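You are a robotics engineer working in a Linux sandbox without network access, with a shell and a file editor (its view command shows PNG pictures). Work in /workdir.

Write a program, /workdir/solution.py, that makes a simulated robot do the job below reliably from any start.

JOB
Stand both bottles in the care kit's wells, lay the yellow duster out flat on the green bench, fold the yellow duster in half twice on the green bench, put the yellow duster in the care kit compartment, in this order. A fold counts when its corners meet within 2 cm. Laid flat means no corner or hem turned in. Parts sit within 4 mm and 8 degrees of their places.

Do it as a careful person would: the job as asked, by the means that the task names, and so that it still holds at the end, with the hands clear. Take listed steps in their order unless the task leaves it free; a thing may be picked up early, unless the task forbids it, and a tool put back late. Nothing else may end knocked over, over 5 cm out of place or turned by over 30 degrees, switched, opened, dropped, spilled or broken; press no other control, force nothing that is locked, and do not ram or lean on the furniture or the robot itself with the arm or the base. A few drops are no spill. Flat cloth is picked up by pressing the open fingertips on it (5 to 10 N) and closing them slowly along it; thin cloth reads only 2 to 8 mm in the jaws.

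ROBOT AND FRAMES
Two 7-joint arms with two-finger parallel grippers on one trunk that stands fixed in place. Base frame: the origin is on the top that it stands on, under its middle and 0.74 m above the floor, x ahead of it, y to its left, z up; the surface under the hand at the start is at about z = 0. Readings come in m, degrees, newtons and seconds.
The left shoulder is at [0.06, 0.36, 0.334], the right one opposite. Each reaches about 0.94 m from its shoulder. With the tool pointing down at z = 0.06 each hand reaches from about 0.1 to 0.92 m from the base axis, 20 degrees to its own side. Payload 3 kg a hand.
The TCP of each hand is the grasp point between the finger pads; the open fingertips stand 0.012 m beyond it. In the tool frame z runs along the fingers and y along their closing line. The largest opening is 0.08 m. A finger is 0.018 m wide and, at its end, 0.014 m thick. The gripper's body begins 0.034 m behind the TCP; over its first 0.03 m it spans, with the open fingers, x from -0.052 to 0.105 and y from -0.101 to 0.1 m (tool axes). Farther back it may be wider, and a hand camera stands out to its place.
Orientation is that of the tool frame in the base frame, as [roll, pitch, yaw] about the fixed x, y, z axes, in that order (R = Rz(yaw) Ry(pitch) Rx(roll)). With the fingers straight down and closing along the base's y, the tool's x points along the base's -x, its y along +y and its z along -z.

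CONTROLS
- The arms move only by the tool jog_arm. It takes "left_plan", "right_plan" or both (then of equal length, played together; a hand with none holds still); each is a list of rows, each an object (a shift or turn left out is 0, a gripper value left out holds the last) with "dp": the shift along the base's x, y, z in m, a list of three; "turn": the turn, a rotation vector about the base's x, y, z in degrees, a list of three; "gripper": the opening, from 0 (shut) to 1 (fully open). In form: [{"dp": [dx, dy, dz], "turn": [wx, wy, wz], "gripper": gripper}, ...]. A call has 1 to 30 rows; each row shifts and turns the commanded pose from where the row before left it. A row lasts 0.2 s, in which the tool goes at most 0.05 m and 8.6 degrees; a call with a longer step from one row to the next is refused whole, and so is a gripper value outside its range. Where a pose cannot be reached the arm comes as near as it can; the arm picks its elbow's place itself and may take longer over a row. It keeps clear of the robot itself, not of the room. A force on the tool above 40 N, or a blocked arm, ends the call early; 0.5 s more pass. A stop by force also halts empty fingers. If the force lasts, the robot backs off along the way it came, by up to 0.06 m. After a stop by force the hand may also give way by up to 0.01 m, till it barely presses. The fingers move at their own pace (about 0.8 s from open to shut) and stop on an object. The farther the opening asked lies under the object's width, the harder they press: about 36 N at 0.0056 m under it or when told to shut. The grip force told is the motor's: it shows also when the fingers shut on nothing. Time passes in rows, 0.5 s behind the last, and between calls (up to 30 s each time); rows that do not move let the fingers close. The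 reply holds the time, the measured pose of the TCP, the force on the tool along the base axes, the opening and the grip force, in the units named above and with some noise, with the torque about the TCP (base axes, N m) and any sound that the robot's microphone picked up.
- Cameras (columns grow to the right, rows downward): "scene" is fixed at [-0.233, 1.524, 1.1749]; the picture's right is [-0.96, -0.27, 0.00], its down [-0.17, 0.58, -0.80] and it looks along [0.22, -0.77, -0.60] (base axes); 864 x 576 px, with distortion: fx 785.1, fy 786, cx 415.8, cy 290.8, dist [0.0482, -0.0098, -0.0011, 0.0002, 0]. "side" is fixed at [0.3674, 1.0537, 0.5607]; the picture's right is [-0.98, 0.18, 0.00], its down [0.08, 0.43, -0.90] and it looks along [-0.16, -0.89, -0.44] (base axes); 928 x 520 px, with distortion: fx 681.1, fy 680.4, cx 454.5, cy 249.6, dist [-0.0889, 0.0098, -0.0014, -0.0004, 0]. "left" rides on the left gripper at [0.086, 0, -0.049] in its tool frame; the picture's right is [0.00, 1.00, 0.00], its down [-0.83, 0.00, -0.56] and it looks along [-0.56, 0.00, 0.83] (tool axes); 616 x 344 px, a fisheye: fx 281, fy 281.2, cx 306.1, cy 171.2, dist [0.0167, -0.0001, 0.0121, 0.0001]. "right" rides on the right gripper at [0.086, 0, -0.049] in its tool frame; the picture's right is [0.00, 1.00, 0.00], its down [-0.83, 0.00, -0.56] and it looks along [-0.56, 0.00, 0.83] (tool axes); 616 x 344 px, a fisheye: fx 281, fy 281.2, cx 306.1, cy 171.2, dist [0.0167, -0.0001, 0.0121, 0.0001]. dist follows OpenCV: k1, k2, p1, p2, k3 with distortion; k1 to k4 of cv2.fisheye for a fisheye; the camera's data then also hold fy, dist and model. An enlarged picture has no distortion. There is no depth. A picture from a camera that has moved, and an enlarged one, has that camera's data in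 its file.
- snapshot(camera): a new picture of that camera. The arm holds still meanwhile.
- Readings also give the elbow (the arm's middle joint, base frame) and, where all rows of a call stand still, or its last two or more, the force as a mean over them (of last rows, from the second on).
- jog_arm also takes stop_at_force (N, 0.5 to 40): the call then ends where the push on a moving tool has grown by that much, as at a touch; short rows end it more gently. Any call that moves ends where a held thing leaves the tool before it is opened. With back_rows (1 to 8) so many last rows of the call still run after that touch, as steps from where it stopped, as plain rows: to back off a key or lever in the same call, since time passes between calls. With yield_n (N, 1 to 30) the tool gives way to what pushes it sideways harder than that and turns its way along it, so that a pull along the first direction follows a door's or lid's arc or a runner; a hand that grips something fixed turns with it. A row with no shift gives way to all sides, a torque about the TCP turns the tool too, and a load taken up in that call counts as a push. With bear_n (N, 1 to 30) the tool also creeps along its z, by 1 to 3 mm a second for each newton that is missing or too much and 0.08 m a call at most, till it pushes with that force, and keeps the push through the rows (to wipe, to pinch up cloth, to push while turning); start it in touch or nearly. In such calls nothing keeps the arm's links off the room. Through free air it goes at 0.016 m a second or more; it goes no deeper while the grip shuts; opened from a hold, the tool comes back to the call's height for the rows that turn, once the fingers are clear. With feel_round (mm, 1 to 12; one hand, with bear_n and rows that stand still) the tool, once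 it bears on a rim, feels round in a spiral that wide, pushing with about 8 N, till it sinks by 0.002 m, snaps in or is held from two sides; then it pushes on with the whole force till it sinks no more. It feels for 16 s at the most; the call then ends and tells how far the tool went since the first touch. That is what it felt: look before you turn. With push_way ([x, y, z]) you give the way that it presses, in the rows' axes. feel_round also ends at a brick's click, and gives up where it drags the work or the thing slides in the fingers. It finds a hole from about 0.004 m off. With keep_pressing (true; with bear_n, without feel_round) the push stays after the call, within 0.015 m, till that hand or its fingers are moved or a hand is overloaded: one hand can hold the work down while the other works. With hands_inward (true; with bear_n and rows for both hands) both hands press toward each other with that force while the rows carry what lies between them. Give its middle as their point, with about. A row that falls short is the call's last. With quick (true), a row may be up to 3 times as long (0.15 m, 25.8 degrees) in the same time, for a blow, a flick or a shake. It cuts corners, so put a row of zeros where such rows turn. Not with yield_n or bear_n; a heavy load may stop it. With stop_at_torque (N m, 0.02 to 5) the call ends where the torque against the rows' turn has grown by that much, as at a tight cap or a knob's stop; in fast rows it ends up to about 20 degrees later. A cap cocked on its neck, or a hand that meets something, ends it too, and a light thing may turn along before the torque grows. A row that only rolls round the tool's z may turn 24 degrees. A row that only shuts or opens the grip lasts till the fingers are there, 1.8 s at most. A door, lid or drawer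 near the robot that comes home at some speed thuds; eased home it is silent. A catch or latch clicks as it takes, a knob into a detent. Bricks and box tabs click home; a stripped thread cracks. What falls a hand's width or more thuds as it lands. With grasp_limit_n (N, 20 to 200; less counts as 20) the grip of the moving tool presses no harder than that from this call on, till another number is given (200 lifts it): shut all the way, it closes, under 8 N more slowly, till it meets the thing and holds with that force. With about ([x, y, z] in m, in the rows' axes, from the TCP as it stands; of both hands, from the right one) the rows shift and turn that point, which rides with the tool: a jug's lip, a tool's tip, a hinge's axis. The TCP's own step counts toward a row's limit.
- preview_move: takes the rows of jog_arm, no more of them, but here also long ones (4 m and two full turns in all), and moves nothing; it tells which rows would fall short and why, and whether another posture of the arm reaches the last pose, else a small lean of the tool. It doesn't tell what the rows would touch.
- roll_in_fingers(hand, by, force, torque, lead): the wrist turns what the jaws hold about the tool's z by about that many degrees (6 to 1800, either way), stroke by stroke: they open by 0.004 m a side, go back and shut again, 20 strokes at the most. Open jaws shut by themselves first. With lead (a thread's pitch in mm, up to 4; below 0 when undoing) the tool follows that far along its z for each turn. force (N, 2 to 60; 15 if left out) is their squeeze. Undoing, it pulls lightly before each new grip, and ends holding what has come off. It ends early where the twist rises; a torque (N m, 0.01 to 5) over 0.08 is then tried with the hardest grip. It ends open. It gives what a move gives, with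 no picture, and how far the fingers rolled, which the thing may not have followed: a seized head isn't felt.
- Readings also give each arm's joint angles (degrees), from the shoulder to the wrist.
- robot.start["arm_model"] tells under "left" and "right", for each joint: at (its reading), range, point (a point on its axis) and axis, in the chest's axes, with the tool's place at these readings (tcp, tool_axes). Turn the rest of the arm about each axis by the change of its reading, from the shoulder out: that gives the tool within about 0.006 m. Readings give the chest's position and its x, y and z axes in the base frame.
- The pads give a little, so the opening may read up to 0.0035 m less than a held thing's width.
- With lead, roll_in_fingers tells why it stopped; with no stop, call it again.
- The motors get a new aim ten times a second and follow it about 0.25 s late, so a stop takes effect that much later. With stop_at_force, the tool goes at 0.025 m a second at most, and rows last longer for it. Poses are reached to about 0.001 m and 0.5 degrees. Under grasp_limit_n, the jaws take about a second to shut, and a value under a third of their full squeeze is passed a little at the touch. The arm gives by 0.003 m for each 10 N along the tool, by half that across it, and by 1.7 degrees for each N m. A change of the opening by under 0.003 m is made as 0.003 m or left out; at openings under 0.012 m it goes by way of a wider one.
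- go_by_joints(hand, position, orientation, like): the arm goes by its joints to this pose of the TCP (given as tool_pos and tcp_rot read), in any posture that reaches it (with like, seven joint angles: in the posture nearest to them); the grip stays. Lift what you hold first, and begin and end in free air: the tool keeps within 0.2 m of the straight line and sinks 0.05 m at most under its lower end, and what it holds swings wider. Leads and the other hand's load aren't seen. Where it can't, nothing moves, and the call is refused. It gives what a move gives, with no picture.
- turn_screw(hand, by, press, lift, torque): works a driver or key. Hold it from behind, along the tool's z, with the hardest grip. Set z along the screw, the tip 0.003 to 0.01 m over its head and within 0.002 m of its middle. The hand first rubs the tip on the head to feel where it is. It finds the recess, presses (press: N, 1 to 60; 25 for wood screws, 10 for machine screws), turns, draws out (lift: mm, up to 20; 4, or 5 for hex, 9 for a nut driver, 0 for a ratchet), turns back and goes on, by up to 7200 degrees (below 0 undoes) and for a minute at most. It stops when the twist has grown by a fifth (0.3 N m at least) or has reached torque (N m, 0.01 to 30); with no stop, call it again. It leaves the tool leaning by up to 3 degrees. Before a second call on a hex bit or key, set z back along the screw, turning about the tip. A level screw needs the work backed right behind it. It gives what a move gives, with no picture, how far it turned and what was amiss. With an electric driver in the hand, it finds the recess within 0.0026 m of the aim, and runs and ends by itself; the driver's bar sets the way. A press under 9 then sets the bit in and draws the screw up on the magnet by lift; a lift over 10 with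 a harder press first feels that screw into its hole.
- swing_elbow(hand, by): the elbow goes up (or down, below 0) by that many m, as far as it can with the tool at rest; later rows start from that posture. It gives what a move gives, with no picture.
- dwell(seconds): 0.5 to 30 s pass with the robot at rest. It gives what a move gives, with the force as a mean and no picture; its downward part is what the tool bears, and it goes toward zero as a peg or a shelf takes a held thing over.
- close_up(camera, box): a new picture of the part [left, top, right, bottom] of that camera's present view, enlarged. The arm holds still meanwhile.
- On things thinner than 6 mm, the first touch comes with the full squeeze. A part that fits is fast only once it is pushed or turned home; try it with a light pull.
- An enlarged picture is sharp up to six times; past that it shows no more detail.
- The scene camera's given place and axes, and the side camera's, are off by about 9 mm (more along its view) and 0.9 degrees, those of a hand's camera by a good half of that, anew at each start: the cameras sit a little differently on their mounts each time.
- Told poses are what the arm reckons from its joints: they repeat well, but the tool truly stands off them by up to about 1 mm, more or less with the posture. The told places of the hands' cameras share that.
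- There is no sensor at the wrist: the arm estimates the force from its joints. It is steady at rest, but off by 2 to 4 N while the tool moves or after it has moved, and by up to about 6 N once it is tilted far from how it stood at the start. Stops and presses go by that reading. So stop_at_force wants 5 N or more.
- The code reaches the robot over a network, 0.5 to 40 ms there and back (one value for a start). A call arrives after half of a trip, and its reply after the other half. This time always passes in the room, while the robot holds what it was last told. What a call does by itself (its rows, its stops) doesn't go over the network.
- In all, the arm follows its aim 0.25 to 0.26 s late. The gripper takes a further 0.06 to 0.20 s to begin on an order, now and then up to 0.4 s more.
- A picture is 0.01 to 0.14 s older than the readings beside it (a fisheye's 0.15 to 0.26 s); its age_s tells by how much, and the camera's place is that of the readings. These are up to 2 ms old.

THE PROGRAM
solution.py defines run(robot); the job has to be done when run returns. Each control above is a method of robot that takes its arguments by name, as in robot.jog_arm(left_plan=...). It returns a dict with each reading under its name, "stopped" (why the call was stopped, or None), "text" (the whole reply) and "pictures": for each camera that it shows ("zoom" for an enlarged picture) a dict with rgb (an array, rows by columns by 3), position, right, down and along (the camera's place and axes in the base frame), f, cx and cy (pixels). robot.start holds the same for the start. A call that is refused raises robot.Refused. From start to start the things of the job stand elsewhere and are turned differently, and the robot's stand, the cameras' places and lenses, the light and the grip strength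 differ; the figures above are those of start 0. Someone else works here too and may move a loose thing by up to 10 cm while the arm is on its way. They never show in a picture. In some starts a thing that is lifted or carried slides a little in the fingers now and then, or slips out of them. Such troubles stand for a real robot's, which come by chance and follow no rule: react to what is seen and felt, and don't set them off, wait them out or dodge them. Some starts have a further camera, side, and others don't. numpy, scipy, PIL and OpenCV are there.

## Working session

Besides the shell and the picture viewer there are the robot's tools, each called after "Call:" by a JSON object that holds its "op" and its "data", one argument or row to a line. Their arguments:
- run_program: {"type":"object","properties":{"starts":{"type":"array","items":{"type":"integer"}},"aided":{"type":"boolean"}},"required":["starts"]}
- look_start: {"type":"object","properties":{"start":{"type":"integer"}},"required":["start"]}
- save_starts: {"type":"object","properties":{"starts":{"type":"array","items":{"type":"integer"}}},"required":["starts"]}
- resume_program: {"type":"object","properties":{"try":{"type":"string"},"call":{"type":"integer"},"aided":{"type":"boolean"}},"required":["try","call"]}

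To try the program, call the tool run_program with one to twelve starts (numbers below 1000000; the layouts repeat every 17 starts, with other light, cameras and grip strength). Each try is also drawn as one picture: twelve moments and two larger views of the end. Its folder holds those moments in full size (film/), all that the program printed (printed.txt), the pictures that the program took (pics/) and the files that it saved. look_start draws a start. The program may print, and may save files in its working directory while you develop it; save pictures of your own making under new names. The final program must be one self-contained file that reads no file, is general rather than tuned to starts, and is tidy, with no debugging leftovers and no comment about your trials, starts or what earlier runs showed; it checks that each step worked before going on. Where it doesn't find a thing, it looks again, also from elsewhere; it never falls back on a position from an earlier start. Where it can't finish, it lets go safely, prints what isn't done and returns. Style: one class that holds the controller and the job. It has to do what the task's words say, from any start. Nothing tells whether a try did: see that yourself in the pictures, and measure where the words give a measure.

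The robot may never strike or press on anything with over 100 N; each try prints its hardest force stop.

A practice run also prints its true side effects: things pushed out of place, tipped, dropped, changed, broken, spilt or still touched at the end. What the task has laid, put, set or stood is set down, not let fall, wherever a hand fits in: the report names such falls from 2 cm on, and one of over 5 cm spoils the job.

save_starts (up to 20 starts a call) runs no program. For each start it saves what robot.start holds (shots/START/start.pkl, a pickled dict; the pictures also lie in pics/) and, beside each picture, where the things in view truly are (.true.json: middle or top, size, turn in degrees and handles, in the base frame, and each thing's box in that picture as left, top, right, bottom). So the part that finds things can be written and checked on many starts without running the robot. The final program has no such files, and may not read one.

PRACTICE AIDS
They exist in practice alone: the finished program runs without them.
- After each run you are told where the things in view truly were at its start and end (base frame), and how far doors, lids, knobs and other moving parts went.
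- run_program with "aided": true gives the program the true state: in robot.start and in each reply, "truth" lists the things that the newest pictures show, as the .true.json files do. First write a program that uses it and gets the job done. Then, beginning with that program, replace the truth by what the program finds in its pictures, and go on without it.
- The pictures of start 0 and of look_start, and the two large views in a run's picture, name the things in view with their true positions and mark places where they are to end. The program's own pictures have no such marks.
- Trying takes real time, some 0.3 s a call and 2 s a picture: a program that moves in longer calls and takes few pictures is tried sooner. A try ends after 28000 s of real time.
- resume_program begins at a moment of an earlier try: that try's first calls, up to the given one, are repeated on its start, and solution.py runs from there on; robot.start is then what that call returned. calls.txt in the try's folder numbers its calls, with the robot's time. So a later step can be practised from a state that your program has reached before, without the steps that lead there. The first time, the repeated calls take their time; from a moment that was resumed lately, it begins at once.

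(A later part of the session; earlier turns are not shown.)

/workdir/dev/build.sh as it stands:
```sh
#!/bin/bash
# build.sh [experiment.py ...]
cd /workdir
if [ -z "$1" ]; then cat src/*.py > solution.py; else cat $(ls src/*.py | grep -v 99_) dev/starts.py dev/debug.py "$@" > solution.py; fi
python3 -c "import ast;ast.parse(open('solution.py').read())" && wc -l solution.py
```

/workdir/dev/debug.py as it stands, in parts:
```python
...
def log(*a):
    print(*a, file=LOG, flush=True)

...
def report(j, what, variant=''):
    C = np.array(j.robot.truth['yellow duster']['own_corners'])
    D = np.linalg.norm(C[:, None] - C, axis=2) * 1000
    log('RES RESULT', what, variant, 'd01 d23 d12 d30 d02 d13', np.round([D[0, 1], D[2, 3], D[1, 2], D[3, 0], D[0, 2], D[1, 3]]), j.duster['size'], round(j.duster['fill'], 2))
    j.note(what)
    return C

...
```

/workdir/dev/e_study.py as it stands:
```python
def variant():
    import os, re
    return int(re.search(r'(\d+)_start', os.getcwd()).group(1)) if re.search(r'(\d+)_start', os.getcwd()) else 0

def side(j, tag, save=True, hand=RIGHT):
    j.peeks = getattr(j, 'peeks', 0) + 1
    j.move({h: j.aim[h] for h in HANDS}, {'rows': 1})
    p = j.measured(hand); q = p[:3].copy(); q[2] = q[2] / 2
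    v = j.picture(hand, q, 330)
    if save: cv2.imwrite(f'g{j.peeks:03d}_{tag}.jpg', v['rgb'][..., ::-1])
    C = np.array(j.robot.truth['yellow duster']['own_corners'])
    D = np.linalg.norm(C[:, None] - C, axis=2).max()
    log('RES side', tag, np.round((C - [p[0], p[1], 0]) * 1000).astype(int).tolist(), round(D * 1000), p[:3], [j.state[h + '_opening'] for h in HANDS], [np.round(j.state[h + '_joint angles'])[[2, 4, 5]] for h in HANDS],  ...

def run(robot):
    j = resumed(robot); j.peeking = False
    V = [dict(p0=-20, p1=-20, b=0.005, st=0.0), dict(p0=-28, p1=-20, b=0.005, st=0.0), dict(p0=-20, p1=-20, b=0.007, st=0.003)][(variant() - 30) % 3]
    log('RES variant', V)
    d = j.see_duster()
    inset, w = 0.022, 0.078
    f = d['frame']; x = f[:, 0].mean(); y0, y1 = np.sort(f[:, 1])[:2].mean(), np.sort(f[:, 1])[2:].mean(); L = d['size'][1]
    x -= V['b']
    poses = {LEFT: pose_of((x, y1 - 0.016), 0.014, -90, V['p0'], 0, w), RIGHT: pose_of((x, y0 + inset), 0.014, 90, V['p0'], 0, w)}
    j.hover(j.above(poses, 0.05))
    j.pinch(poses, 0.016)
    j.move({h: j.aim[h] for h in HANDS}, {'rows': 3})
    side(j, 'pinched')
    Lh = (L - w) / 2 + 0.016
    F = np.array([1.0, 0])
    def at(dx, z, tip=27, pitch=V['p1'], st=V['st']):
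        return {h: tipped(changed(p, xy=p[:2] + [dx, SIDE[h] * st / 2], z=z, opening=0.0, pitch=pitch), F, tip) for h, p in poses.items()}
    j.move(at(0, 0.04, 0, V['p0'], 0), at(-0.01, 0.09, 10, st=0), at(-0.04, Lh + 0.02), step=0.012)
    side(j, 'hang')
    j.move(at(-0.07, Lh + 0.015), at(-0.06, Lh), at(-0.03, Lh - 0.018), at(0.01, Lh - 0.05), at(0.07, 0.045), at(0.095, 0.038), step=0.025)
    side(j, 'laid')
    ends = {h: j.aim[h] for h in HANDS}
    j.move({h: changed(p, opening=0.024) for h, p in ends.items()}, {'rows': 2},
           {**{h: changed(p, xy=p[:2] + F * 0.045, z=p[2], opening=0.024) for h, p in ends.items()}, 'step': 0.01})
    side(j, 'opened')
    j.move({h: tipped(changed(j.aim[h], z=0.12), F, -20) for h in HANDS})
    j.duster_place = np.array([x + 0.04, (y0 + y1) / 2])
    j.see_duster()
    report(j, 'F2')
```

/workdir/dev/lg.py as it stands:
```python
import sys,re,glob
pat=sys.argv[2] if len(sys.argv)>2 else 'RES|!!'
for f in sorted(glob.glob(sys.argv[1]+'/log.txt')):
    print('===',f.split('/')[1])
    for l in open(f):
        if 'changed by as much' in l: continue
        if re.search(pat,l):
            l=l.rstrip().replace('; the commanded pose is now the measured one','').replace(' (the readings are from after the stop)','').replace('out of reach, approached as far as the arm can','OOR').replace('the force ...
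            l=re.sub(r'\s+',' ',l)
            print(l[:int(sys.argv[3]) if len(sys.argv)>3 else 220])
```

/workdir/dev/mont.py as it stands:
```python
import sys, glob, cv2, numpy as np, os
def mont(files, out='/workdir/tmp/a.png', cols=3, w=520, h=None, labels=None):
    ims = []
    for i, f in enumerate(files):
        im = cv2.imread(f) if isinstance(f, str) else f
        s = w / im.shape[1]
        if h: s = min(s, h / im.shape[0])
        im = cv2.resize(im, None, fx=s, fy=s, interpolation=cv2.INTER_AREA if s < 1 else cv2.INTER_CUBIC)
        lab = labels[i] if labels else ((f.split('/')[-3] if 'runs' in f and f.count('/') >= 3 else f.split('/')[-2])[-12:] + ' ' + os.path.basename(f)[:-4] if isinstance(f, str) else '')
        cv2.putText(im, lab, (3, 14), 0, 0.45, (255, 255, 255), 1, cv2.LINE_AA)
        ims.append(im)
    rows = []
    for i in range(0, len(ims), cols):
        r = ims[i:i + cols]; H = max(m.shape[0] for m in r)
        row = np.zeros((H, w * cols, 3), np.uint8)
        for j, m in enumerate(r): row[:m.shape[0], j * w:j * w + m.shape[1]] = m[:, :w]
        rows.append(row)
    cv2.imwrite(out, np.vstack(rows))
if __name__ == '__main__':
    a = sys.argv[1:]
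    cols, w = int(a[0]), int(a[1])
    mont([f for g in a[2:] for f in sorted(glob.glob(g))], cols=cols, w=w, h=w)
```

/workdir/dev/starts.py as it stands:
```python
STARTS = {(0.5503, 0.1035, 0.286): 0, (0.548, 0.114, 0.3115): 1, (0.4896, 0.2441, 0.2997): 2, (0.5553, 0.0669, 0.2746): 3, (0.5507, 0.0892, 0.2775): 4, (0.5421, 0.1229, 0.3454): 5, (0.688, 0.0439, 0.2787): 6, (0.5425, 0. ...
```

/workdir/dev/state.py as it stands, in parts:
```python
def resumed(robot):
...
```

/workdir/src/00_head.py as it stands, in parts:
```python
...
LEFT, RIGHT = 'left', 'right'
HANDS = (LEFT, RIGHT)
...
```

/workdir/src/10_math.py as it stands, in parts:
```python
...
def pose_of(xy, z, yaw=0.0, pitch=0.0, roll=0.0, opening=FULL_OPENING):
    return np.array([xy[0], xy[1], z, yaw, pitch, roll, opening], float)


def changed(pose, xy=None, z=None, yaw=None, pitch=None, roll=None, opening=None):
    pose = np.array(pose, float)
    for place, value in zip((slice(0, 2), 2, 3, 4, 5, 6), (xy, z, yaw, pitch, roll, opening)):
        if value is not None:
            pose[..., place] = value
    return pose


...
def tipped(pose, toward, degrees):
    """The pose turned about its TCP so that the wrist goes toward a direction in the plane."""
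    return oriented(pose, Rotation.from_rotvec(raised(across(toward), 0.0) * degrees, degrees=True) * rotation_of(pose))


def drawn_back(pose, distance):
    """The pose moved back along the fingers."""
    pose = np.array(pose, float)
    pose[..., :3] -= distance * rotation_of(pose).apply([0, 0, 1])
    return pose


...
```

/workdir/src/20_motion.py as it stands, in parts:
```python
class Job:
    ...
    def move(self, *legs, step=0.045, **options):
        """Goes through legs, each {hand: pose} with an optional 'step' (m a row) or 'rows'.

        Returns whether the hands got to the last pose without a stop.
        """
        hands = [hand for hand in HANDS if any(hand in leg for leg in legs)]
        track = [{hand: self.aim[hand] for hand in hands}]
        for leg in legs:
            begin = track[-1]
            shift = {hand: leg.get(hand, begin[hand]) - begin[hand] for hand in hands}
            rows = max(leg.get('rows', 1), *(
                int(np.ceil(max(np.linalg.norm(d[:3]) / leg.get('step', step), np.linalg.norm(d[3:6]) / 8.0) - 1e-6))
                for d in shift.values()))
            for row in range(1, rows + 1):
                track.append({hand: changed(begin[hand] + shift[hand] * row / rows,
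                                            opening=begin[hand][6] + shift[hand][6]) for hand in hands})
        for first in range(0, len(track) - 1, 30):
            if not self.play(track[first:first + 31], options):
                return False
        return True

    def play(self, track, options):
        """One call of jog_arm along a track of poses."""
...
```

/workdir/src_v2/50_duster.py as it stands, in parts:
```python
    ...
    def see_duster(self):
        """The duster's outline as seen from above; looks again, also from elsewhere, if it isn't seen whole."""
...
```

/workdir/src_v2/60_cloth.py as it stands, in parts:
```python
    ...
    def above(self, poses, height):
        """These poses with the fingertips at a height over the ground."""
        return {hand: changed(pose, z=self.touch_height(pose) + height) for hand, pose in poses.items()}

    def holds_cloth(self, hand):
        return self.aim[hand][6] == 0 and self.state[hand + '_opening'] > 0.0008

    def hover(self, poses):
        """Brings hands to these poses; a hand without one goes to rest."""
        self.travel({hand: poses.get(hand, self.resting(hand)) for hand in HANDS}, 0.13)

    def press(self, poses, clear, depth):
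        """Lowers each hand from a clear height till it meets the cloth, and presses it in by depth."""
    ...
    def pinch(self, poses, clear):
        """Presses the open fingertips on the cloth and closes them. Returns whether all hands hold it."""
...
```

View /workdir/tmp/a.png

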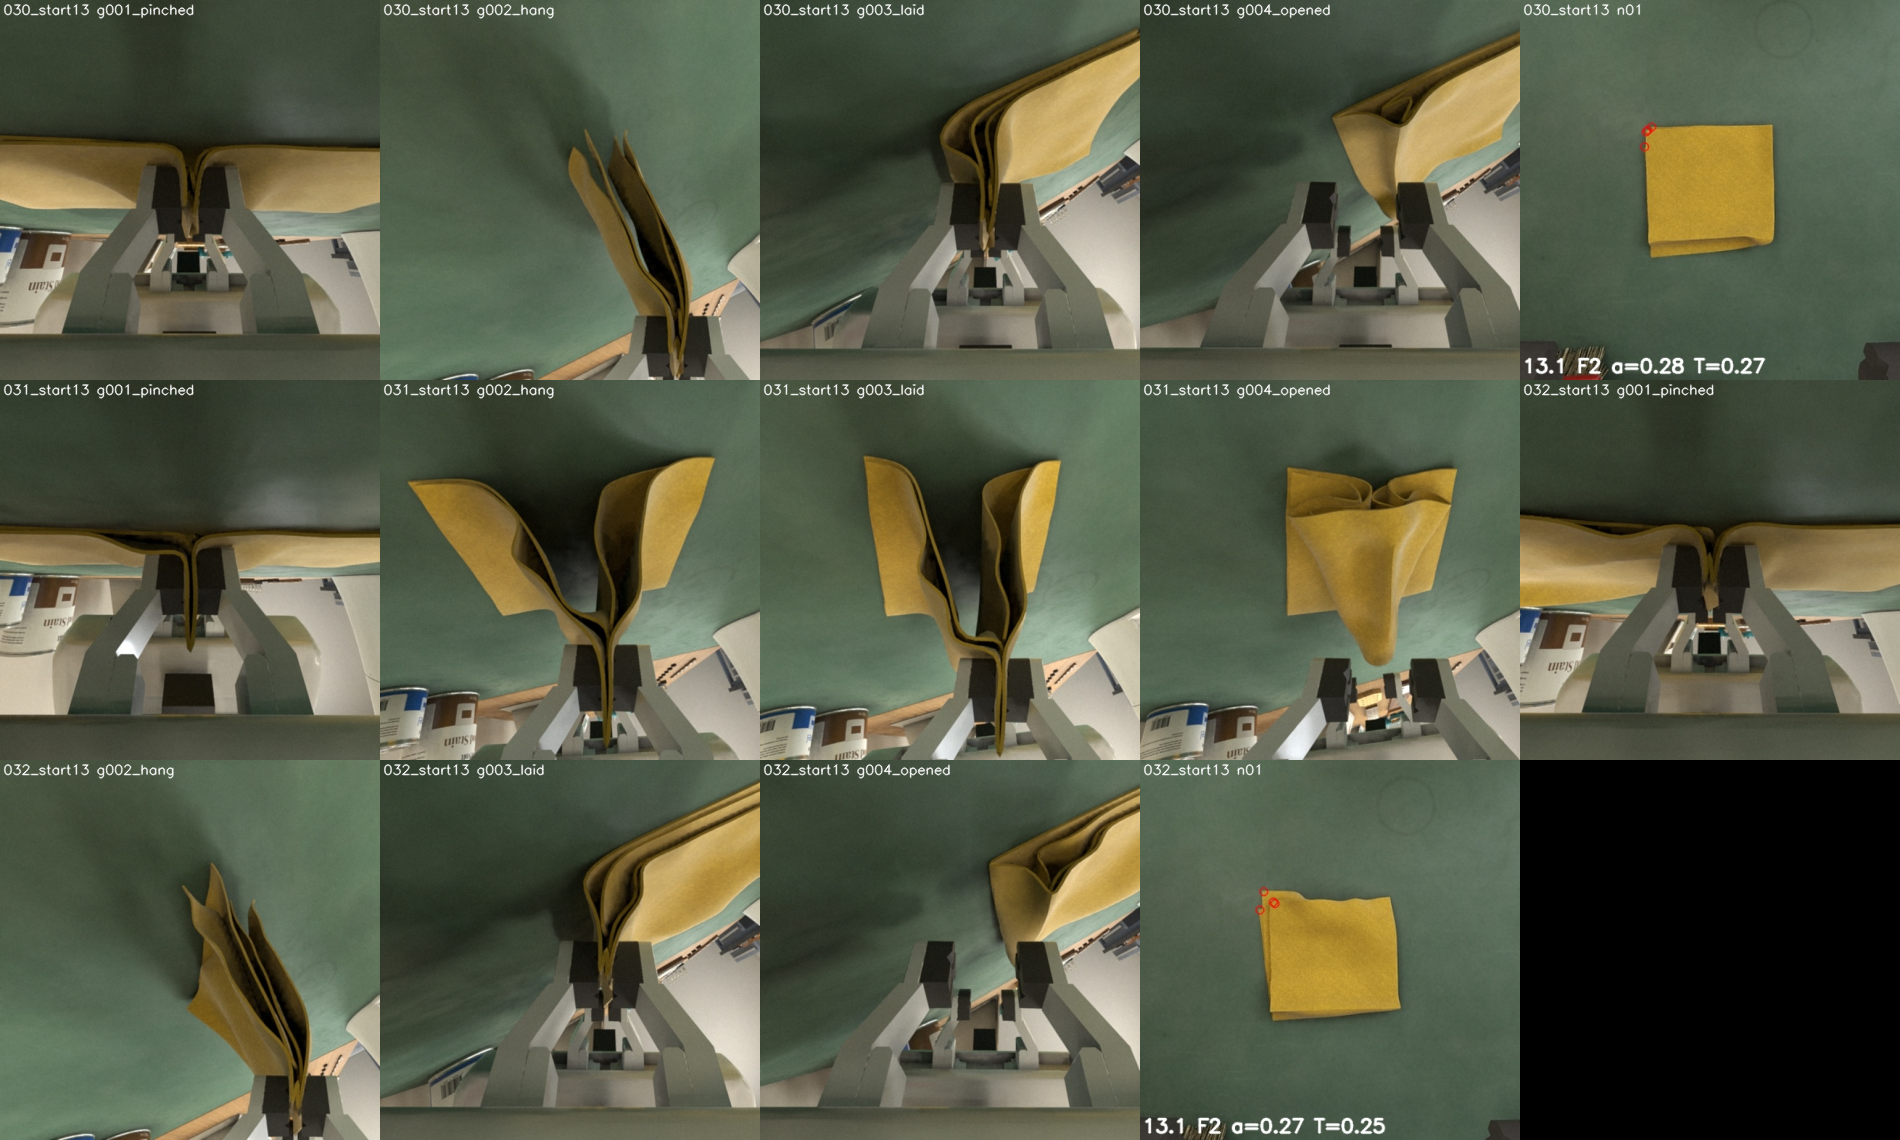

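```bash
cd /workdir; python3 - <<'E'
s=open('dev/e_study.py').read()
a=s.index("def run(robot)")
s=s[:a]+'''def run(robot):
    j = resumed(robot); j.peeking = False
    V = [dict(w=0.054, c=0.034, R=0.0), dict(w=0.068, c=0.032, R=0.0)][(variant() - 33) % 2]
    log('RES variant', V)
    d = j.see_duster()
    w = V['w']
    f = d['frame']; x0, x1 = np.sort(f[:, 0])[:2].mean(), np.sort(f[:, 0])[2:].mean(); y0, y1 = np.sort(f[:, 1])[:2].mean(), np.sort(f[:, 1])[2:].mean(); L = d['size'][1] - 0.005
    x = x0 + V['c']
    poses = {LEFT: pose_of((x, y1 - 0.013), 0.014, -90, -5, 0, w), RIGHT: pose_of((x, y0 + 0.015), 0.014, 90, -5, 0, w)}
    j.hover(j.above(poses, 0.05))
    j.pinch(poses, 0.016)
    j.move({h: j.aim[h] for h in HANDS}, {'rows': 3})
    side(j, 'pinched')
    R = L / 2 - (V['c'] - 0.0025 + w / 2 - 0.002) + V['R']
    F = np.array([1.0, 0])
    def at(angle, tip=0, r=R, low=0.0):
        out = {}
        for h, p in poses.items():
            q = tipped(changed(p, xy=p[:2] + [R - r * np.cos(np.radians(angle)), 0], z=max(0.004 + r * np.sin(np.radians(angle)), low), opening=0.0), F, tip)
            out[h] = drawn_back(q, 0.012)
        return out
    j.move(at(15, 0), at(35, 5), at(55, 10), at(75, 15), at(90, 20), step=0.015)
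    side(j, 'apex')
    j.move(at(105, 22), at(120, 25), at(135, 25), at(150, 25), at(166, 22), step=0.015)
    side(j, 'laid')
    ends = {h: j.aim[h] for h in HANDS}
    j.move({h: changed(p, opening=0.024) for h, p in ends.items()}, {'rows': 2})
    side(j, 'opened')
    j.move({h: tipped(changed(p, xy=p[:2] + F * 0.075, z=0.03, opening=0.024), F, -15) for h, p in ends.items()}, step=0.01)
    side(j, 'wiped')
    j.move({h: changed(j.aim[h], z=0.12) for h in HANDS})
    j.duster_place = np.array([x + 0.18, (y0 + y1) / 2])
    j.see_duster()
    report(j, 'F2')
'''
s=s.replace("q[2] = q[2] / 2\n","q[2] = q[2] / 2 if q[2] > 0.05 else 0.01\n")
open('dev/e_study.py','w').write(s)
E
dev/build.sh dev/state.py dev/e_study.py
```

```text
1513 solution.py
```

Call:
{"op": "resume_program", "data": {
  "try": "022_start13",
  "call": 202,
  "aided": true
}}

```text
start 13: the program ran to its end; ended at 388 s after 27 calls; force stops 2, the hardest at 40 N; side effects: none; picture: runs/033_start13/film.png
truly, at the start (base frame, m): wooden care kit middle [0.302, -0.543, 0.015], turned -167.0 degrees; white polish bottle middle [0.425, -0.246, 0.057], turned 151.0 degrees; yellow oil bottle middle [0.258, -0.317, 0.049], turned -66.0 degrees; yellow duster middle [0.426, 0.201, 0.023], its own corners [[0.376, 0.192, 0.001], [0.466, 0.11, 0.001], [0.397, 0.157, 0.022], [0.382, 0.324, 0.001]], 18% lying open; green bench top [0.338, -0.09, 0.0], turned 90.0 degrees; care kit compartment top [0.333, -0.536, 0.005], turned -167.0 degrees; hand brush middle [0.67, -0.11, 0.039], turned -86.0 degrees; small enamel tin middle [0.675, 0.3, 0.036], turned -120.0 degrees; wood stain tin middle [0.66, 0.41, 0.059], turned -80.0 degrees
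truly, at the end (base frame, m): wooden care kit middle [0.304, -0.544, 0.015], turned -167.0 degrees; white polish bottle middle [0.217, -0.612, 0.062], turned 151.0 degrees; yellow oil bottle middle [0.196, -0.52, 0.054], turned -76.0 degrees; yellow duster middle [0.459, 0.032, 0.005], its own corners [[0.543, -0.044, 0.001], [0.425, 0.003, 0.019], [0.468, -0.037, 0.007], [0.539, -0.048, 0.001]], 25% lying open; green bench top [0.338, -0.09, 0.0], turned 90.0 degrees; care kit compartment top [0.335, -0.537, 0.005], turned -167.0 degrees; hand brush middle [0.671, -0.11, 0.039], turned -87.0 degrees
```

Call:
{"op": "resume_program", "data": {
  "try": "022_start13",
  "call": 202,
  "aided": true
}}

```text
start 13: the program ran to its end; ended at 387 s after 26 calls; force stops 0; side effects: none; picture: runs/034_start13/film.png
truly, at the start (base frame, m): wooden care kit middle [0.302, -0.543, 0.015], turned -167.0 degrees; white polish bottle middle [0.425, -0.246, 0.057], turned 151.0 degrees; yellow oil bottle middle [0.258, -0.317, 0.049], turned -66.0 degrees; yellow duster middle [0.426, 0.201, 0.023], its own corners [[0.376, 0.192, 0.001], [0.466, 0.11, 0.001], [0.397, 0.157, 0.022], [0.382, 0.324, 0.001]], 18% lying open; green bench top [0.338, -0.09, 0.0], turned 90.0 degrees; care kit compartment top [0.333, -0.536, 0.005], turned -167.0 degrees; hand brush middle [0.67, -0.11, 0.039], turned -86.0 degrees; small enamel tin middle [0.675, 0.3, 0.036], turned -120.0 degrees; wood stain tin middle [0.66, 0.41, 0.059], turned -80.0 degrees
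truly, at the end (base frame, m): wooden care kit middle [0.304, -0.544, 0.015], turned -167.0 degrees; white polish bottle middle [0.217, -0.612, 0.062], turned 151.0 degrees; yellow oil bottle middle [0.196, -0.52, 0.054], turned -76.0 degrees; yellow duster middle [0.443, 0.034, 0.006], its own corners [[0.528, -0.046, 0.001], [0.392, 0.003, 0.021], [0.477, -0.032, 0.016], [0.524, -0.049, 0.001]], 27% lying open; green bench top [0.338, -0.09, 0.0], turned 90.0 degrees; care kit compartment top [0.335, -0.537, 0.005], turned -167.0 degrees; hand brush middle [0.67, -0.11, 0.039], turned -86.0 degrees
```

```bash
cd /workdir; python3 dev/lg.py 'runs/03[34]_start*' 'RES|!!' 200; python3 dev/mont.py 6 320 'runs/033_start13/[gn]*.jpg' 'runs/034_start13/[gn]*.jpg'
```

```text
=== 033_start13
RES variant {'w': 0.054, 'c': 0.034, 'R': 0.0}
 !! row 1 (left hand): F> 40 N [] q=[38.1, 19.5, 11.0, 165.3, 3.7, -8.0, -45.2] [49.3, 21.9, 9.3, 156.4, 15.7, -2.6, -48.1]
RES pinch 0 {'left': (0.0051, 11.8, ([ 0.272, 0.101, -90. , -5. , 0.054])), 'right': (0.0023, 45.2, ([ 0.272, -0.034, 90. , -5. , 0.054]))}
RES side pinched [[265, -9, 1], [-13, -5, 1], [-13, -8, 1], [261, -13, 1]] 278 [ 0.273 -0.034 0.015] [0.0051, 0.0023] [([12., 3., -9.]), ([ 9., 16., -2.])] 65
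 !! row 1 (left hand): F> 40 N [] q=[37.0, 19.8, 11.5, 165.4, 3.2, -8.8, -45.3] [49.4, 22.0, 9.2, 156.3, 15.7, -2.5, -48.0]
RES side apex [[265, -9, 1], [-13, -5, 1], [-13, -8, 1], [261, -13, 1]] 278 [ 0.273 -0.034 0.015] [0.0051, 0.0023] [([12., 3., -9.]), ([ 9., 16., -2.])] 79
RES side laid [[64, -9, 1], [-58, 38, 17], [-19, -7, 21], [60, -13, 1]] 132 [ 0.479 -0.035 0.039] [0.0051, 0.0023] [([32., -6., 43.]), ([12., 14., 46.])] 117
RES side opened [[64, -9, 1], [-55, 37, 19], [-15, -4, 12], [60, -13, 1]] 129 [ 0.479 -0.035 0.039] [0.0239, 0.0244] [([32., -6., 43.]), ([12., 14., 46.])] 125
RES MOVED hand brush [0.67, -0.11, 0.039] [0.673, -0.11, 0.039] 3
RES side wiped [[-11, -10, 1], [-129, 37, 19], [-86, -3, 7], [-15, -14, 1]] 128 [ 0.554 -0.034 0.03 ] [0.0239, 0.0244] [([ 25., -15., 31.]), ([ 7., 7., 33.])] 133
RES RESULT F2 d01 d23 d12 d30 d02 d13 [128. 72. 60. 6. 76. 126.] [0.161 0.169] 0.93
RES note 1 F2 0 0.283 0.25 call 27 rt 139
=== 034_start13
RES variant {'w': 0.068, 'c': 0.032, 'R': 0.0}
RES pinch 0 {'left': (0.0039, 45.6, ([ 0.27 , 0.101, -90. , -5. , 0.068])), 'right': (0.003, 44.8, ([ 0.27 , -0.034, 90. , -5. , 0.068]))}
RES side pinched [[257, -12, 1], [-55, 14, 1], [0, 2, 21], [253, -15, 1]] 313 [ 0.271 -0.034 0.015] [0.0039, 0.003] [([12., 7., -9.]), ([ 8., 14., -3.])] 50
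RES side apex [[155, -10, 1], [-23, 38, 31], [2, 3, 119], [150, -14, 1]] 194 [ 0.373 -0.036 0.113] [0.0039, 0.003] [([55., 9., 40.]), ([ 8., 22., 43.])] 75
RES side laid [[60, -11, 1], [-74, 39, 23], [2, 2, 45], [56, -14, 1]] 145 [ 0.468 -0.035 0.04 ] [0.0039, 0.003] [([ 37., -10., 42.]), ([ 6., 19., 46.])] 95
RES side opened [[61, -10, 1], [-76, 38, 21], [4, 21, 18], [56, -13, 1]] 147 [ 0.467 -0.036 0.04 ] [0.0239, 0.0239] [([ 37., -10., 42.]), ([ 6., 19., 46.])] 106
RES side wiped [[-15, -11, 1], [-151, 38, 21], [-66, 3, 16], [-19, -14, 1]] 146 [ 0.543 -0.035 0.031] [0.0239, 0.0239] [([ 29., -20., 30.]), ([ 2., 13., 33.])] 117
RES RESULT F2 d01 d23 d12 d30 d02 d13 [146. 52. 92. 5. 55. 143.] [0.165 0.167] 0.92
RES note 1 F2 0 0.282 0.27 call 26 rt 125
```

View /workdir/tmp/a.png

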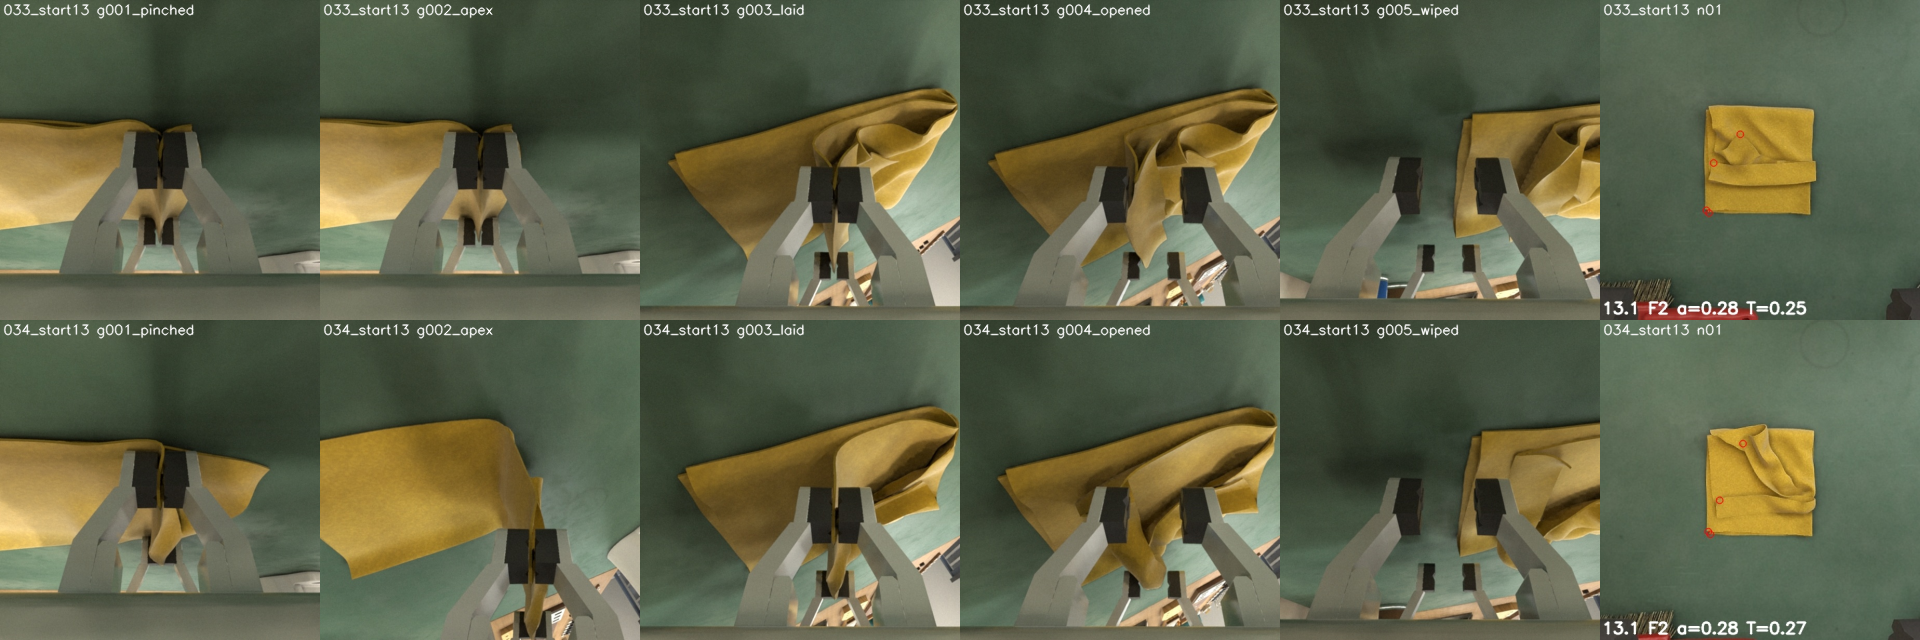

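```bash
cd /workdir; python3 - <<'E'
s=open('dev/e_study.py').read()
a=s.index("def run(robot)")
s=s[:a]+'''def run(robot):
    j = resumed(robot); j.peeking = False
    V = [dict(w=0.076, o=0.007), dict(w=0.06, o=0.007), dict(w=0.046, o=0.006)][(variant() - 35) % 3]
    log('RES variant', V)
    d = j.see_duster()
    inset, w = 0.022, V['w']
    f = d['frame']; x = f[:, 0].mean(); y0, y1 = np.sort(f[:, 1])[:2].mean(), np.sort(f[:, 1])[2:].mean(); L = d['size'][1]
    poses = {LEFT: pose_of((x, y1 - 0.016), 0.014, -90, -18, 0, w), RIGHT: pose_of((x, y0 + inset), 0.014, 90, -18, 0, w)}
    j.hover(j.above(poses, 0.05))
    pressed = j.press(poses, 0.016, 0.003)
    j.move(*({h: changed(p, opening=o) for h, p in pressed.items()} for o in np.linspace(w, V['o'], 8)[1:]), {'rows': 3})
    side(j, 'pinched')
    Lh = (L - w) / 2 + 0.016
    F = np.array([1.0, 0])
    def at(dx, z, tip=20):
        return {h: tipped(changed(p, xy=p[:2] + [dx, 0], z=z, opening=V['o']), F, tip) for h, p in poses.items()}
    j.move(at(0, 0.04, 5), at(-0.005, 0.09, 15), at(-0.03, Lh + 0.02), step=0.012)
    side(j, 'hang')
    j.move(at(-0.07, Lh + 0.015), at(-0.06, Lh), at(-0.03, Lh - 0.018), at(0.01, Lh - 0.05), at(0.065, 0.042), at(0.08, 0.032), step=0.025)
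    side(j, 'laid')
    ends = {h: j.aim[h] for h in HANDS}
    j.move({h: changed(p, opening=0.024) for h, p in ends.items()}, {'rows': 2},
           {**{h: changed(p, xy=p[:2] + F * 0.045, z=p[2], opening=0.024) for h, p in ends.items()}, 'step': 0.01})
    side(j, 'opened')
    j.move({h: tipped(changed(j.aim[h], z=0.12), F, -10) for h in HANDS})
    j.duster_place = np.array([x + 0.04, (y0 + y1) / 2])
    j.see_duster()
    report(j, 'F2')
'''
open('dev/e_study.py','w').write(s)
E
dev/build.sh dev/state.py dev/e_study.py
```

```text
1507 solution.py
```

Call:
{"op": "resume_program", "data": {
  "try": "022_start13",
  "call": 202,
  "aided": true
}}

```text
start 13: the program ran to its end; ended at 387 s after 23 calls; force stops 0; side effects: none; picture: runs/035_start13/film.png
truly, at the start (base frame, m): wooden care kit middle [0.302, -0.543, 0.015], turned -167.0 degrees; white polish bottle middle [0.425, -0.246, 0.057], turned 151.0 degrees; yellow oil bottle middle [0.258, -0.317, 0.049], turned -66.0 degrees; yellow duster middle [0.426, 0.201, 0.023], its own corners [[0.376, 0.192, 0.001], [0.466, 0.11, 0.001], [0.397, 0.157, 0.022], [0.382, 0.324, 0.001]], 18% lying open; green bench top [0.338, -0.09, 0.0], turned 90.0 degrees; care kit compartment top [0.333, -0.536, 0.005], turned -167.0 degrees; hand brush middle [0.67, -0.11, 0.039], turned -86.0 degrees; small enamel tin middle [0.675, 0.3, 0.036], turned -120.0 degrees; wood stain tin middle [0.66, 0.41, 0.059], turned -80.0 degrees
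truly, at the end (base frame, m): wooden care kit middle [0.304, -0.544, 0.015], turned -167.0 degrees; white polish bottle middle [0.217, -0.612, 0.062], turned 151.0 degrees; yellow oil bottle middle [0.196, -0.52, 0.054], turned -76.0 degrees; yellow duster middle [0.424, 0.028, 0.008], its own corners [[0.37, -0.052, 0.001], [0.359, -0.04, 0.014], [0.355, -0.045, 0.016], [0.363, -0.049, 0.01]], 25% lying open; green bench top [0.338, -0.09, 0.0], turned 90.0 degrees; care kit compartment top [0.335, -0.537, 0.005], turned -167.0 degrees; hand brush middle [0.67, -0.11, 0.039], turned -86.0 degrees
```

Call:
{"op": "resume_program", "data": {
  "try": "022_start13",
  "call": 202,
  "aided": true
}}

```text
start 13: the program ran to its end; ended at 388 s after 23 calls; force stops 0; side effects: none; picture: runs/036_start13/film.png
truly, at the start (base frame, m): wooden care kit middle [0.302, -0.543, 0.015], turned -167.0 degrees; white polish bottle middle [0.425, -0.246, 0.057], turned 151.0 degrees; yellow oil bottle middle [0.258, -0.317, 0.049], turned -66.0 degrees; yellow duster middle [0.426, 0.201, 0.023], its own corners [[0.376, 0.192, 0.001], [0.466, 0.11, 0.001], [0.397, 0.157, 0.022], [0.382, 0.324, 0.001]], 18% lying open; green bench top [0.338, -0.09, 0.0], turned 90.0 degrees; care kit compartment top [0.333, -0.536, 0.005], turned -167.0 degrees; hand brush middle [0.67, -0.11, 0.039], turned -86.0 degrees; small enamel tin middle [0.675, 0.3, 0.036], turned -120.0 degrees; wood stain tin middle [0.66, 0.41, 0.059], turned -80.0 degrees
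truly, at the end (base frame, m): wooden care kit middle [0.304, -0.544, 0.015], turned -167.0 degrees; white polish bottle middle [0.217, -0.612, 0.062], turned 151.0 degrees; yellow oil bottle middle [0.196, -0.52, 0.054], turned -76.0 degrees; yellow duster middle [0.413, 0.027, 0.007], its own corners [[0.361, -0.05, 0.001], [0.338, -0.043, 0.006], [0.334, -0.047, 0.007], [0.365, -0.058, 0.002]], 26% lying open; green bench top [0.338, -0.09, 0.0], turned 90.0 degrees; care kit compartment top [0.335, -0.537, 0.005], turned -167.0 degrees; hand brush middle [0.67, -0.11, 0.039], turned -86.0 degrees
```

Call:
{"op": "resume_program", "data": {
  "try": "022_start13",
  "call": 202,
  "aided": true
}}

```text
start 13: the program ran to its end; ended at 390 s after 23 calls; force stops 0; side effects: none; picture: runs/037_start13/film.png
truly, at the start (base frame, m): wooden care kit middle [0.302, -0.543, 0.015], turned -167.0 degrees; white polish bottle middle [0.425, -0.246, 0.057], turned 151.0 degrees; yellow oil bottle middle [0.258, -0.317, 0.049], turned -66.0 degrees; yellow duster middle [0.426, 0.201, 0.023], its own corners [[0.376, 0.192, 0.001], [0.466, 0.11, 0.001], [0.397, 0.157, 0.022], [0.382, 0.324, 0.001]], 18% lying open; green bench top [0.338, -0.09, 0.0], turned 90.0 degrees; care kit compartment top [0.333, -0.536, 0.005], turned -167.0 degrees; hand brush middle [0.67, -0.11, 0.039], turned -86.0 degrees; small enamel tin middle [0.675, 0.3, 0.036], turned -120.0 degrees; wood stain tin middle [0.66, 0.41, 0.059], turned -80.0 degrees
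truly, at the end (base frame, m): wooden care kit middle [0.304, -0.544, 0.015], turned -167.0 degrees; white polish bottle middle [0.217, -0.612, 0.062], turned 151.0 degrees; yellow oil bottle middle [0.196, -0.52, 0.054], turned -76.0 degrees; yellow duster middle [0.4, 0.072, 0.016], its own corners [[0.411, 0.069, 0.001], [0.32, 0.032, 0.001], [0.322, 0.029, 0.004], [0.413, 0.054, 0.001]], 21% lying open; green bench top [0.338, -0.09, 0.0], turned 90.0 degrees; care kit compartment top [0.335, -0.537, 0.005], turned -167.0 degrees; hand brush middle [0.67, -0.11, 0.039], turned -86.0 degrees
```

```bash
cd /workdir; python3 dev/lg.py 'runs/03[567]_start*' 'RES|!!' 200; python3 dev/mont.py 5 380 'runs/035_start13/[gn]*.jpg' 'runs/036_start13/[gn]*.jpg' 'runs/037_start13/[gn]*.jpg'
```

```text
=== 035_start13
RES variant {'w': 0.076, 'o': 0.007}
RES side pinched [[127, -31, 1], [-122, -19, 1], [-123, -21, 5], [119, -34, 1]] 250 [ 0.399 -0.027 0.017] [0.012, 0.0069] [([33., -2., -7.]), ([16., 73., 5.])] 41
 !! row 2 (left hand): the held thing left the tool [] q=[-9.6, 29.1, 37.6, 152.6, -2.7, -1.9, -63.6] [35.9, 26.5, 12.1, 138.3, 65.6, 9.8, -107.7]
RES side hang [[133, -27, 1], [-123, -17, 1], [-125, -19, 5], [123, -29, 2]] 258 [ 0.399 -0.026 0.026] [0.0062, 0.0062] [([38., -3., -2.]), ([12., 66., 10.])] 50
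RES side laid [[-109, -25, 1], [-120, -13, 14], [-124, -19, 16], [-116, -22, 10]] 22 [ 0.479 -0.027 0.032] [0.0062, 0.0062] [([43., -6., 32.]), ([ 0., 42., 41.])] 72
RES side opened [[-155, -25, 1], [-166, -13, 14], [-170, -18, 16], [-162, -22, 10]] 22 [ 0.525 -0.027 0.032] [0.0242, 0.0244] [([41., -7., 38.]), ([-1., 39., 45.])] 85
RES RESULT F2 d01 d23 d12 d30 d02 d13 [21. 11. 7. 12. 22. 11.] [0.157 0.168] 0.94
RES note 1 F2 0 0.275 0.25 call 23 rt 92
=== 036_start13
RES variant {'w': 0.06, 'o': 0.007}
RES side pinched [[136, -14, 1], [-135, -9, 1], [-136, -11, 5], [129, -17, 2]] 272 [ 0.401 -0.027 0.017] [0.0064, 0.0094] [([33., -3., -7.]), ([16., 72., 5.])] 49
 !! row 3 (right hand): the held thing left the tool [] q=[-12.4, 28.3, 40.1, 152.0, -2.6, 1.9, -63.4] [37.8, 24.7, 9.2, 139.0, 60.8, 13.0, -102.8]
RES side hang [[133, -18, 1], [-138, -14, 1], [-139, -16, 5], [124, -22, 1]] 272 [ 0.4 -0.027 0.035] [0.006, 0.0069] [([40., -3., 2.]), ([ 9., 61., 13.])] 62
RES side laid [[-118, -24, 1], [-140, -18, 6], [-144, -21, 7], [-114, -32, 2]] 32 [ 0.479 -0.026 0.032] [0.006, 0.0069] [([43., -6., 32.]), ([-1., 42., 41.])] 91
RES side opened [[-164, -24, 1], [-187, -17, 6], [-191, -21, 7], [-160, -32, 2]] 33 [ 0.525 -0.026 0.032] [0.0239, 0.0239] [([41., -7., 38.]), ([-2., 39., 45.])] 104
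RES RESULT F2 d01 d23 d12 d30 d02 d13 [25. 33. 6. 9. 28. 31.] [0.167 0.17 ] 0.9
RES note 1 F2 0 0.284 0.26 call 23 rt 111
=== 037_start13
RES variant {'w': 0.046, 'o': 0.006}
RES side pinched [[149, -6, 1], [-143, -9, 1], [-137, -13, 4], [139, -13, 1]] 292 [ 0.4 -0.027 0.017] [0.006, 0.0062] [([32., -6., -6.]), ([16., 72., 5.])] 48
RES side hang [[22, 86, 1], [-48, 62, 1], [-44, 54, 4], [19, 72, 1]] 74 [ 0.37 -0.028 0.174] [0.0057, 0.0053] [([101., 9., 40.]), ([ 2., 39., 46.])] 72
RES side laid [[-68, 96, 1], [-159, 59, 1], [-157, 57, 4], [-66, 81, 1]] 98 [ 0.479 -0.027 0.032] [0.0057, 0.0053] [([43., -6., 32.]), ([-0., 43., 41.])] 92
RES side opened [[-113, 96, 1], [-204, 59, 1], [-202, 56, 4], [-111, 81, 1]] 98 [ 0.524 -0.027 0.032] [0.0237, 0.0244] [([41., -7., 37.]), ([-2., 40., 45.])] 102
RES RESULT F2 d01 d23 d12 d30 d02 d13 [98. 94. 5. 15. 98. 96.] [0.154 0.164] 0.77
RES note 1 F2 0 0.217 0.21 call 23 rt 108
```

View /workdir/tmp/a.png

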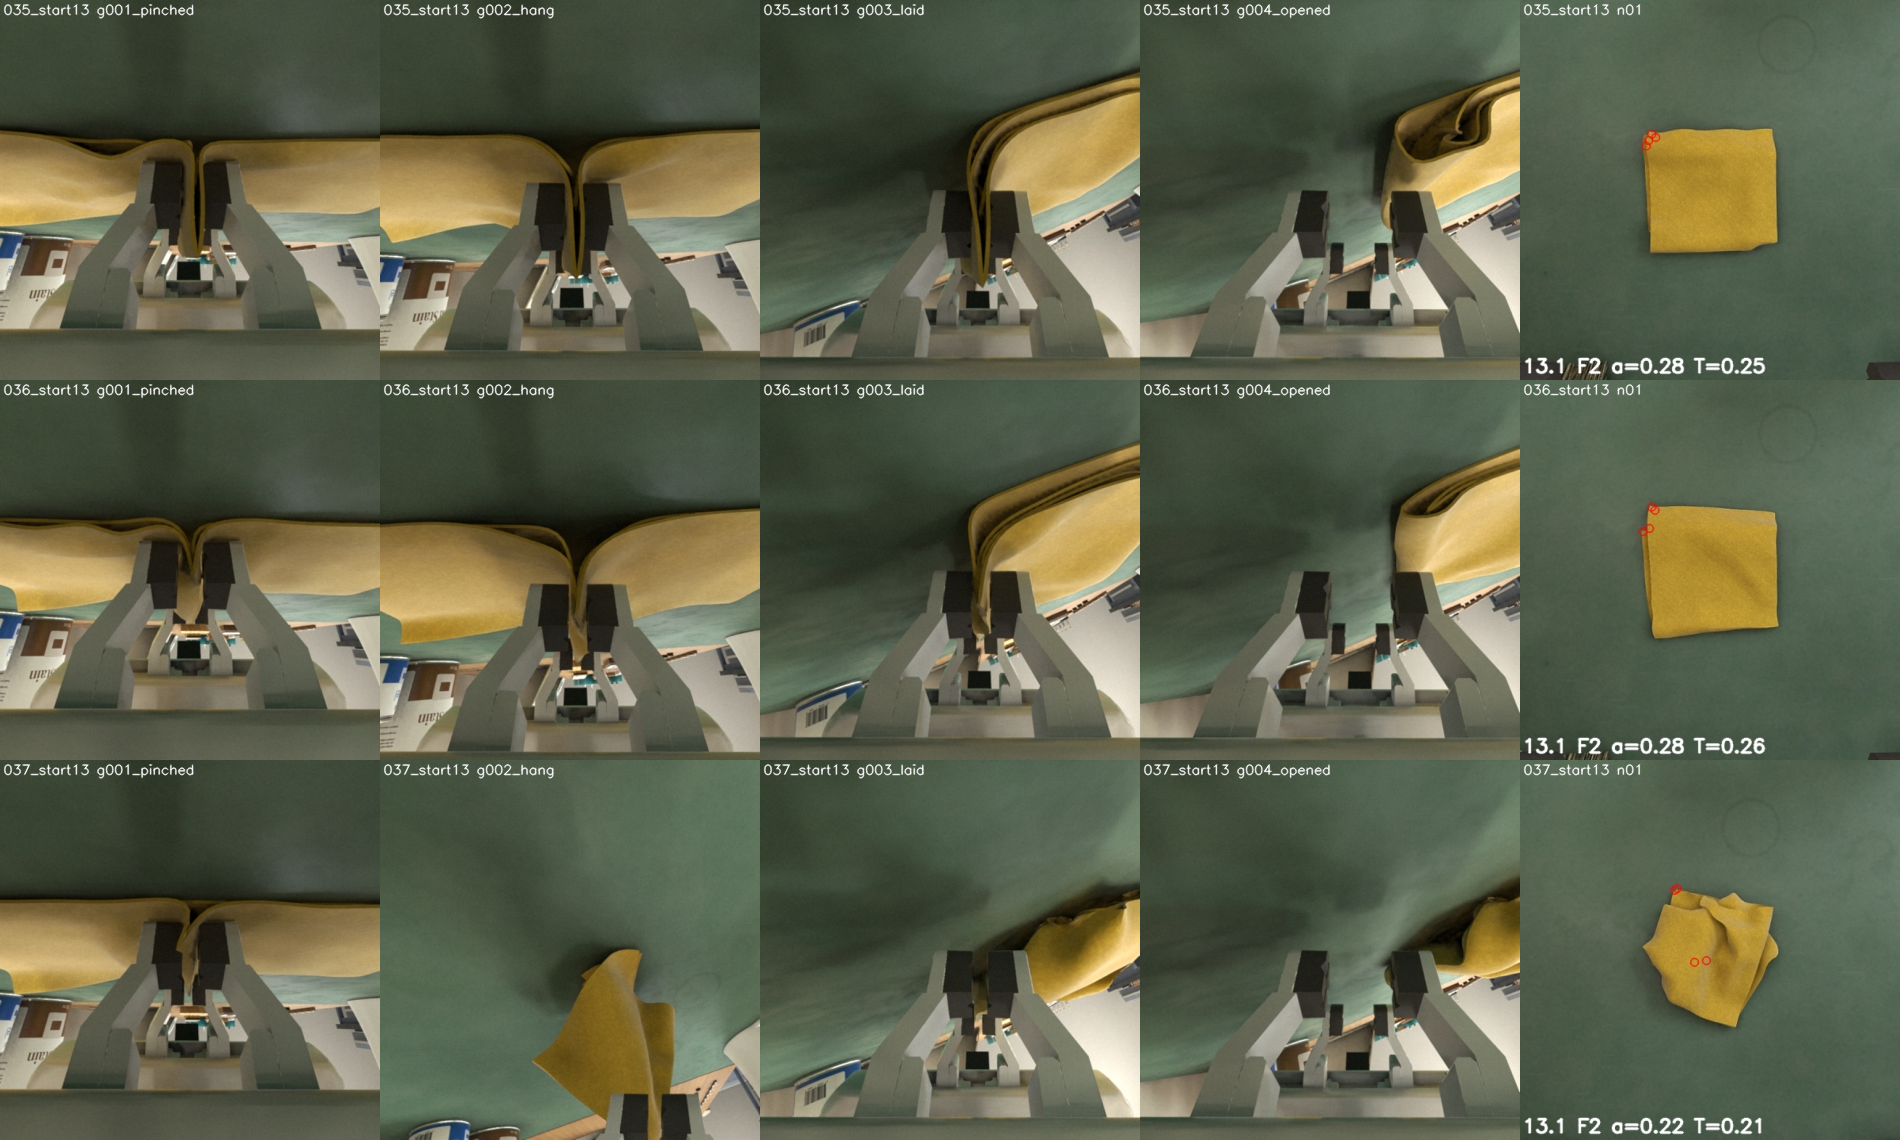

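```bash
cd /workdir; python3 - <<'E'
s=open('src/20_motion.py').read()
s=s.replace('''        for first in range(0, len(track) - 1, 30):
            if not self.play(track[first:first + 31], options):
                return False
        return True
''','''        while len(track) > 1:
            part = track[:31]
            if self.play(part, options):
                track = track[len(part) - 1:]
            elif options or 'left the tool' not in str(self.state['stopped']) or not all(map(self.holds_cloth, hands)):
                return False
            else:
                done = np.argmin([sum(np.linalg.norm((stop[hand] - self.aim[hand])[:3]) for hand in hands) for stop in part])
                track = [{hand: self.aim[hand] for hand in hands}] + track[done + 1:]
                if len(track) > 1:
                    track.insert(1, {hand: (track[0][hand] + track[1][hand]) / 2 for hand in hands})
        return True
''')
open('src/20_motion.py','w').write(s)
s=open('src/60_cloth.py').read()
s=s.replace("return self.aim[hand][6] == 0 and self.state[hand + '_opening'] > 0.0008","return self.aim[hand][6] < 0.01 and self.state[hand + '_opening'] > 0.0008")
open('src/60_cloth.py','w').write(s)
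s=open('dev/e_study.py').read()
s=s.replace("V = [dict(w=0.076, o=0.007), dict(w=0.06, o=0.007), dict(w=0.046, o=0.006)][(variant() - 35) % 3]","V = [dict(w=0.078, o=0.007, i=0.022), dict(w=0.078, o=0.006, i=0.018), dict(w=0.072, o=0.008, i=0.026)][(variant() - 38) % 3]")
s=s.replace("inset, w = 0.022, V['w']","inset, w = V['i'], V['w']")
s=s.replace("j.move(*({h: changed(p, opening=o) for h, p in pressed.items()} for o in np.linspace(w, V['o'], 8)[1:]), {'rows': 3})","j.move({h: changed(p, opening=V['o']) for h, p in pressed.items()}, {'rows': 4})")
s=s.replace("def at(dx, z, tip=20):","def at(dx, z, tip=27):").replace("at(0.065, 0.042), at(0.08, 0.032)","at(0.062, 0.046), at(0.078, 0.038)")
open('dev/e_study.py','w').write(s)
E
dev/build.sh dev/state.py dev/e_study.py
```

```text
1515 solution.py
```

Call:
{"op": "resume_program", "data": {
  "try": "022_start13",
  "call": 202,
  "aided": true
}}

```text
start 13: the program ran to its end; ended at 390 s after 24 calls; force stops 0; side effects: none; picture: runs/038_start13/film.png
truly, at the start (base frame, m): wooden care kit middle [0.302, -0.543, 0.015], turned -167.0 degrees; white polish bottle middle [0.425, -0.246, 0.057], turned 151.0 degrees; yellow oil bottle middle [0.258, -0.317, 0.049], turned -66.0 degrees; yellow duster middle [0.426, 0.201, 0.023], its own corners [[0.376, 0.192, 0.001], [0.466, 0.11, 0.001], [0.397, 0.157, 0.022], [0.382, 0.324, 0.001]], 18% lying open; green bench top [0.338, -0.09, 0.0], turned 90.0 degrees; care kit compartment top [0.333, -0.536, 0.005], turned -167.0 degrees; hand brush middle [0.67, -0.11, 0.039], turned -86.0 degrees; small enamel tin middle [0.675, 0.3, 0.036], turned -120.0 degrees; wood stain tin middle [0.66, 0.41, 0.059], turned -80.0 degrees
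truly, at the end (base frame, m): wooden care kit middle [0.304, -0.544, 0.015], turned -167.0 degrees; white polish bottle middle [0.217, -0.612, 0.062], turned 151.0 degrees; yellow oil bottle middle [0.196, -0.52, 0.054], turned -76.0 degrees; yellow duster middle [0.425, 0.033, 0.006], its own corners [[0.353, -0.038, 0.001], [0.345, -0.039, 0.003], [0.347, -0.042, 0.004], [0.394, -0.037, 0.001]], 25% lying open; green bench top [0.338, -0.09, 0.0], turned 90.0 degrees; care kit compartment top [0.335, -0.537, 0.005], turned -167.0 degrees; hand brush middle [0.67, -0.11, 0.039], turned -86.0 degrees
```

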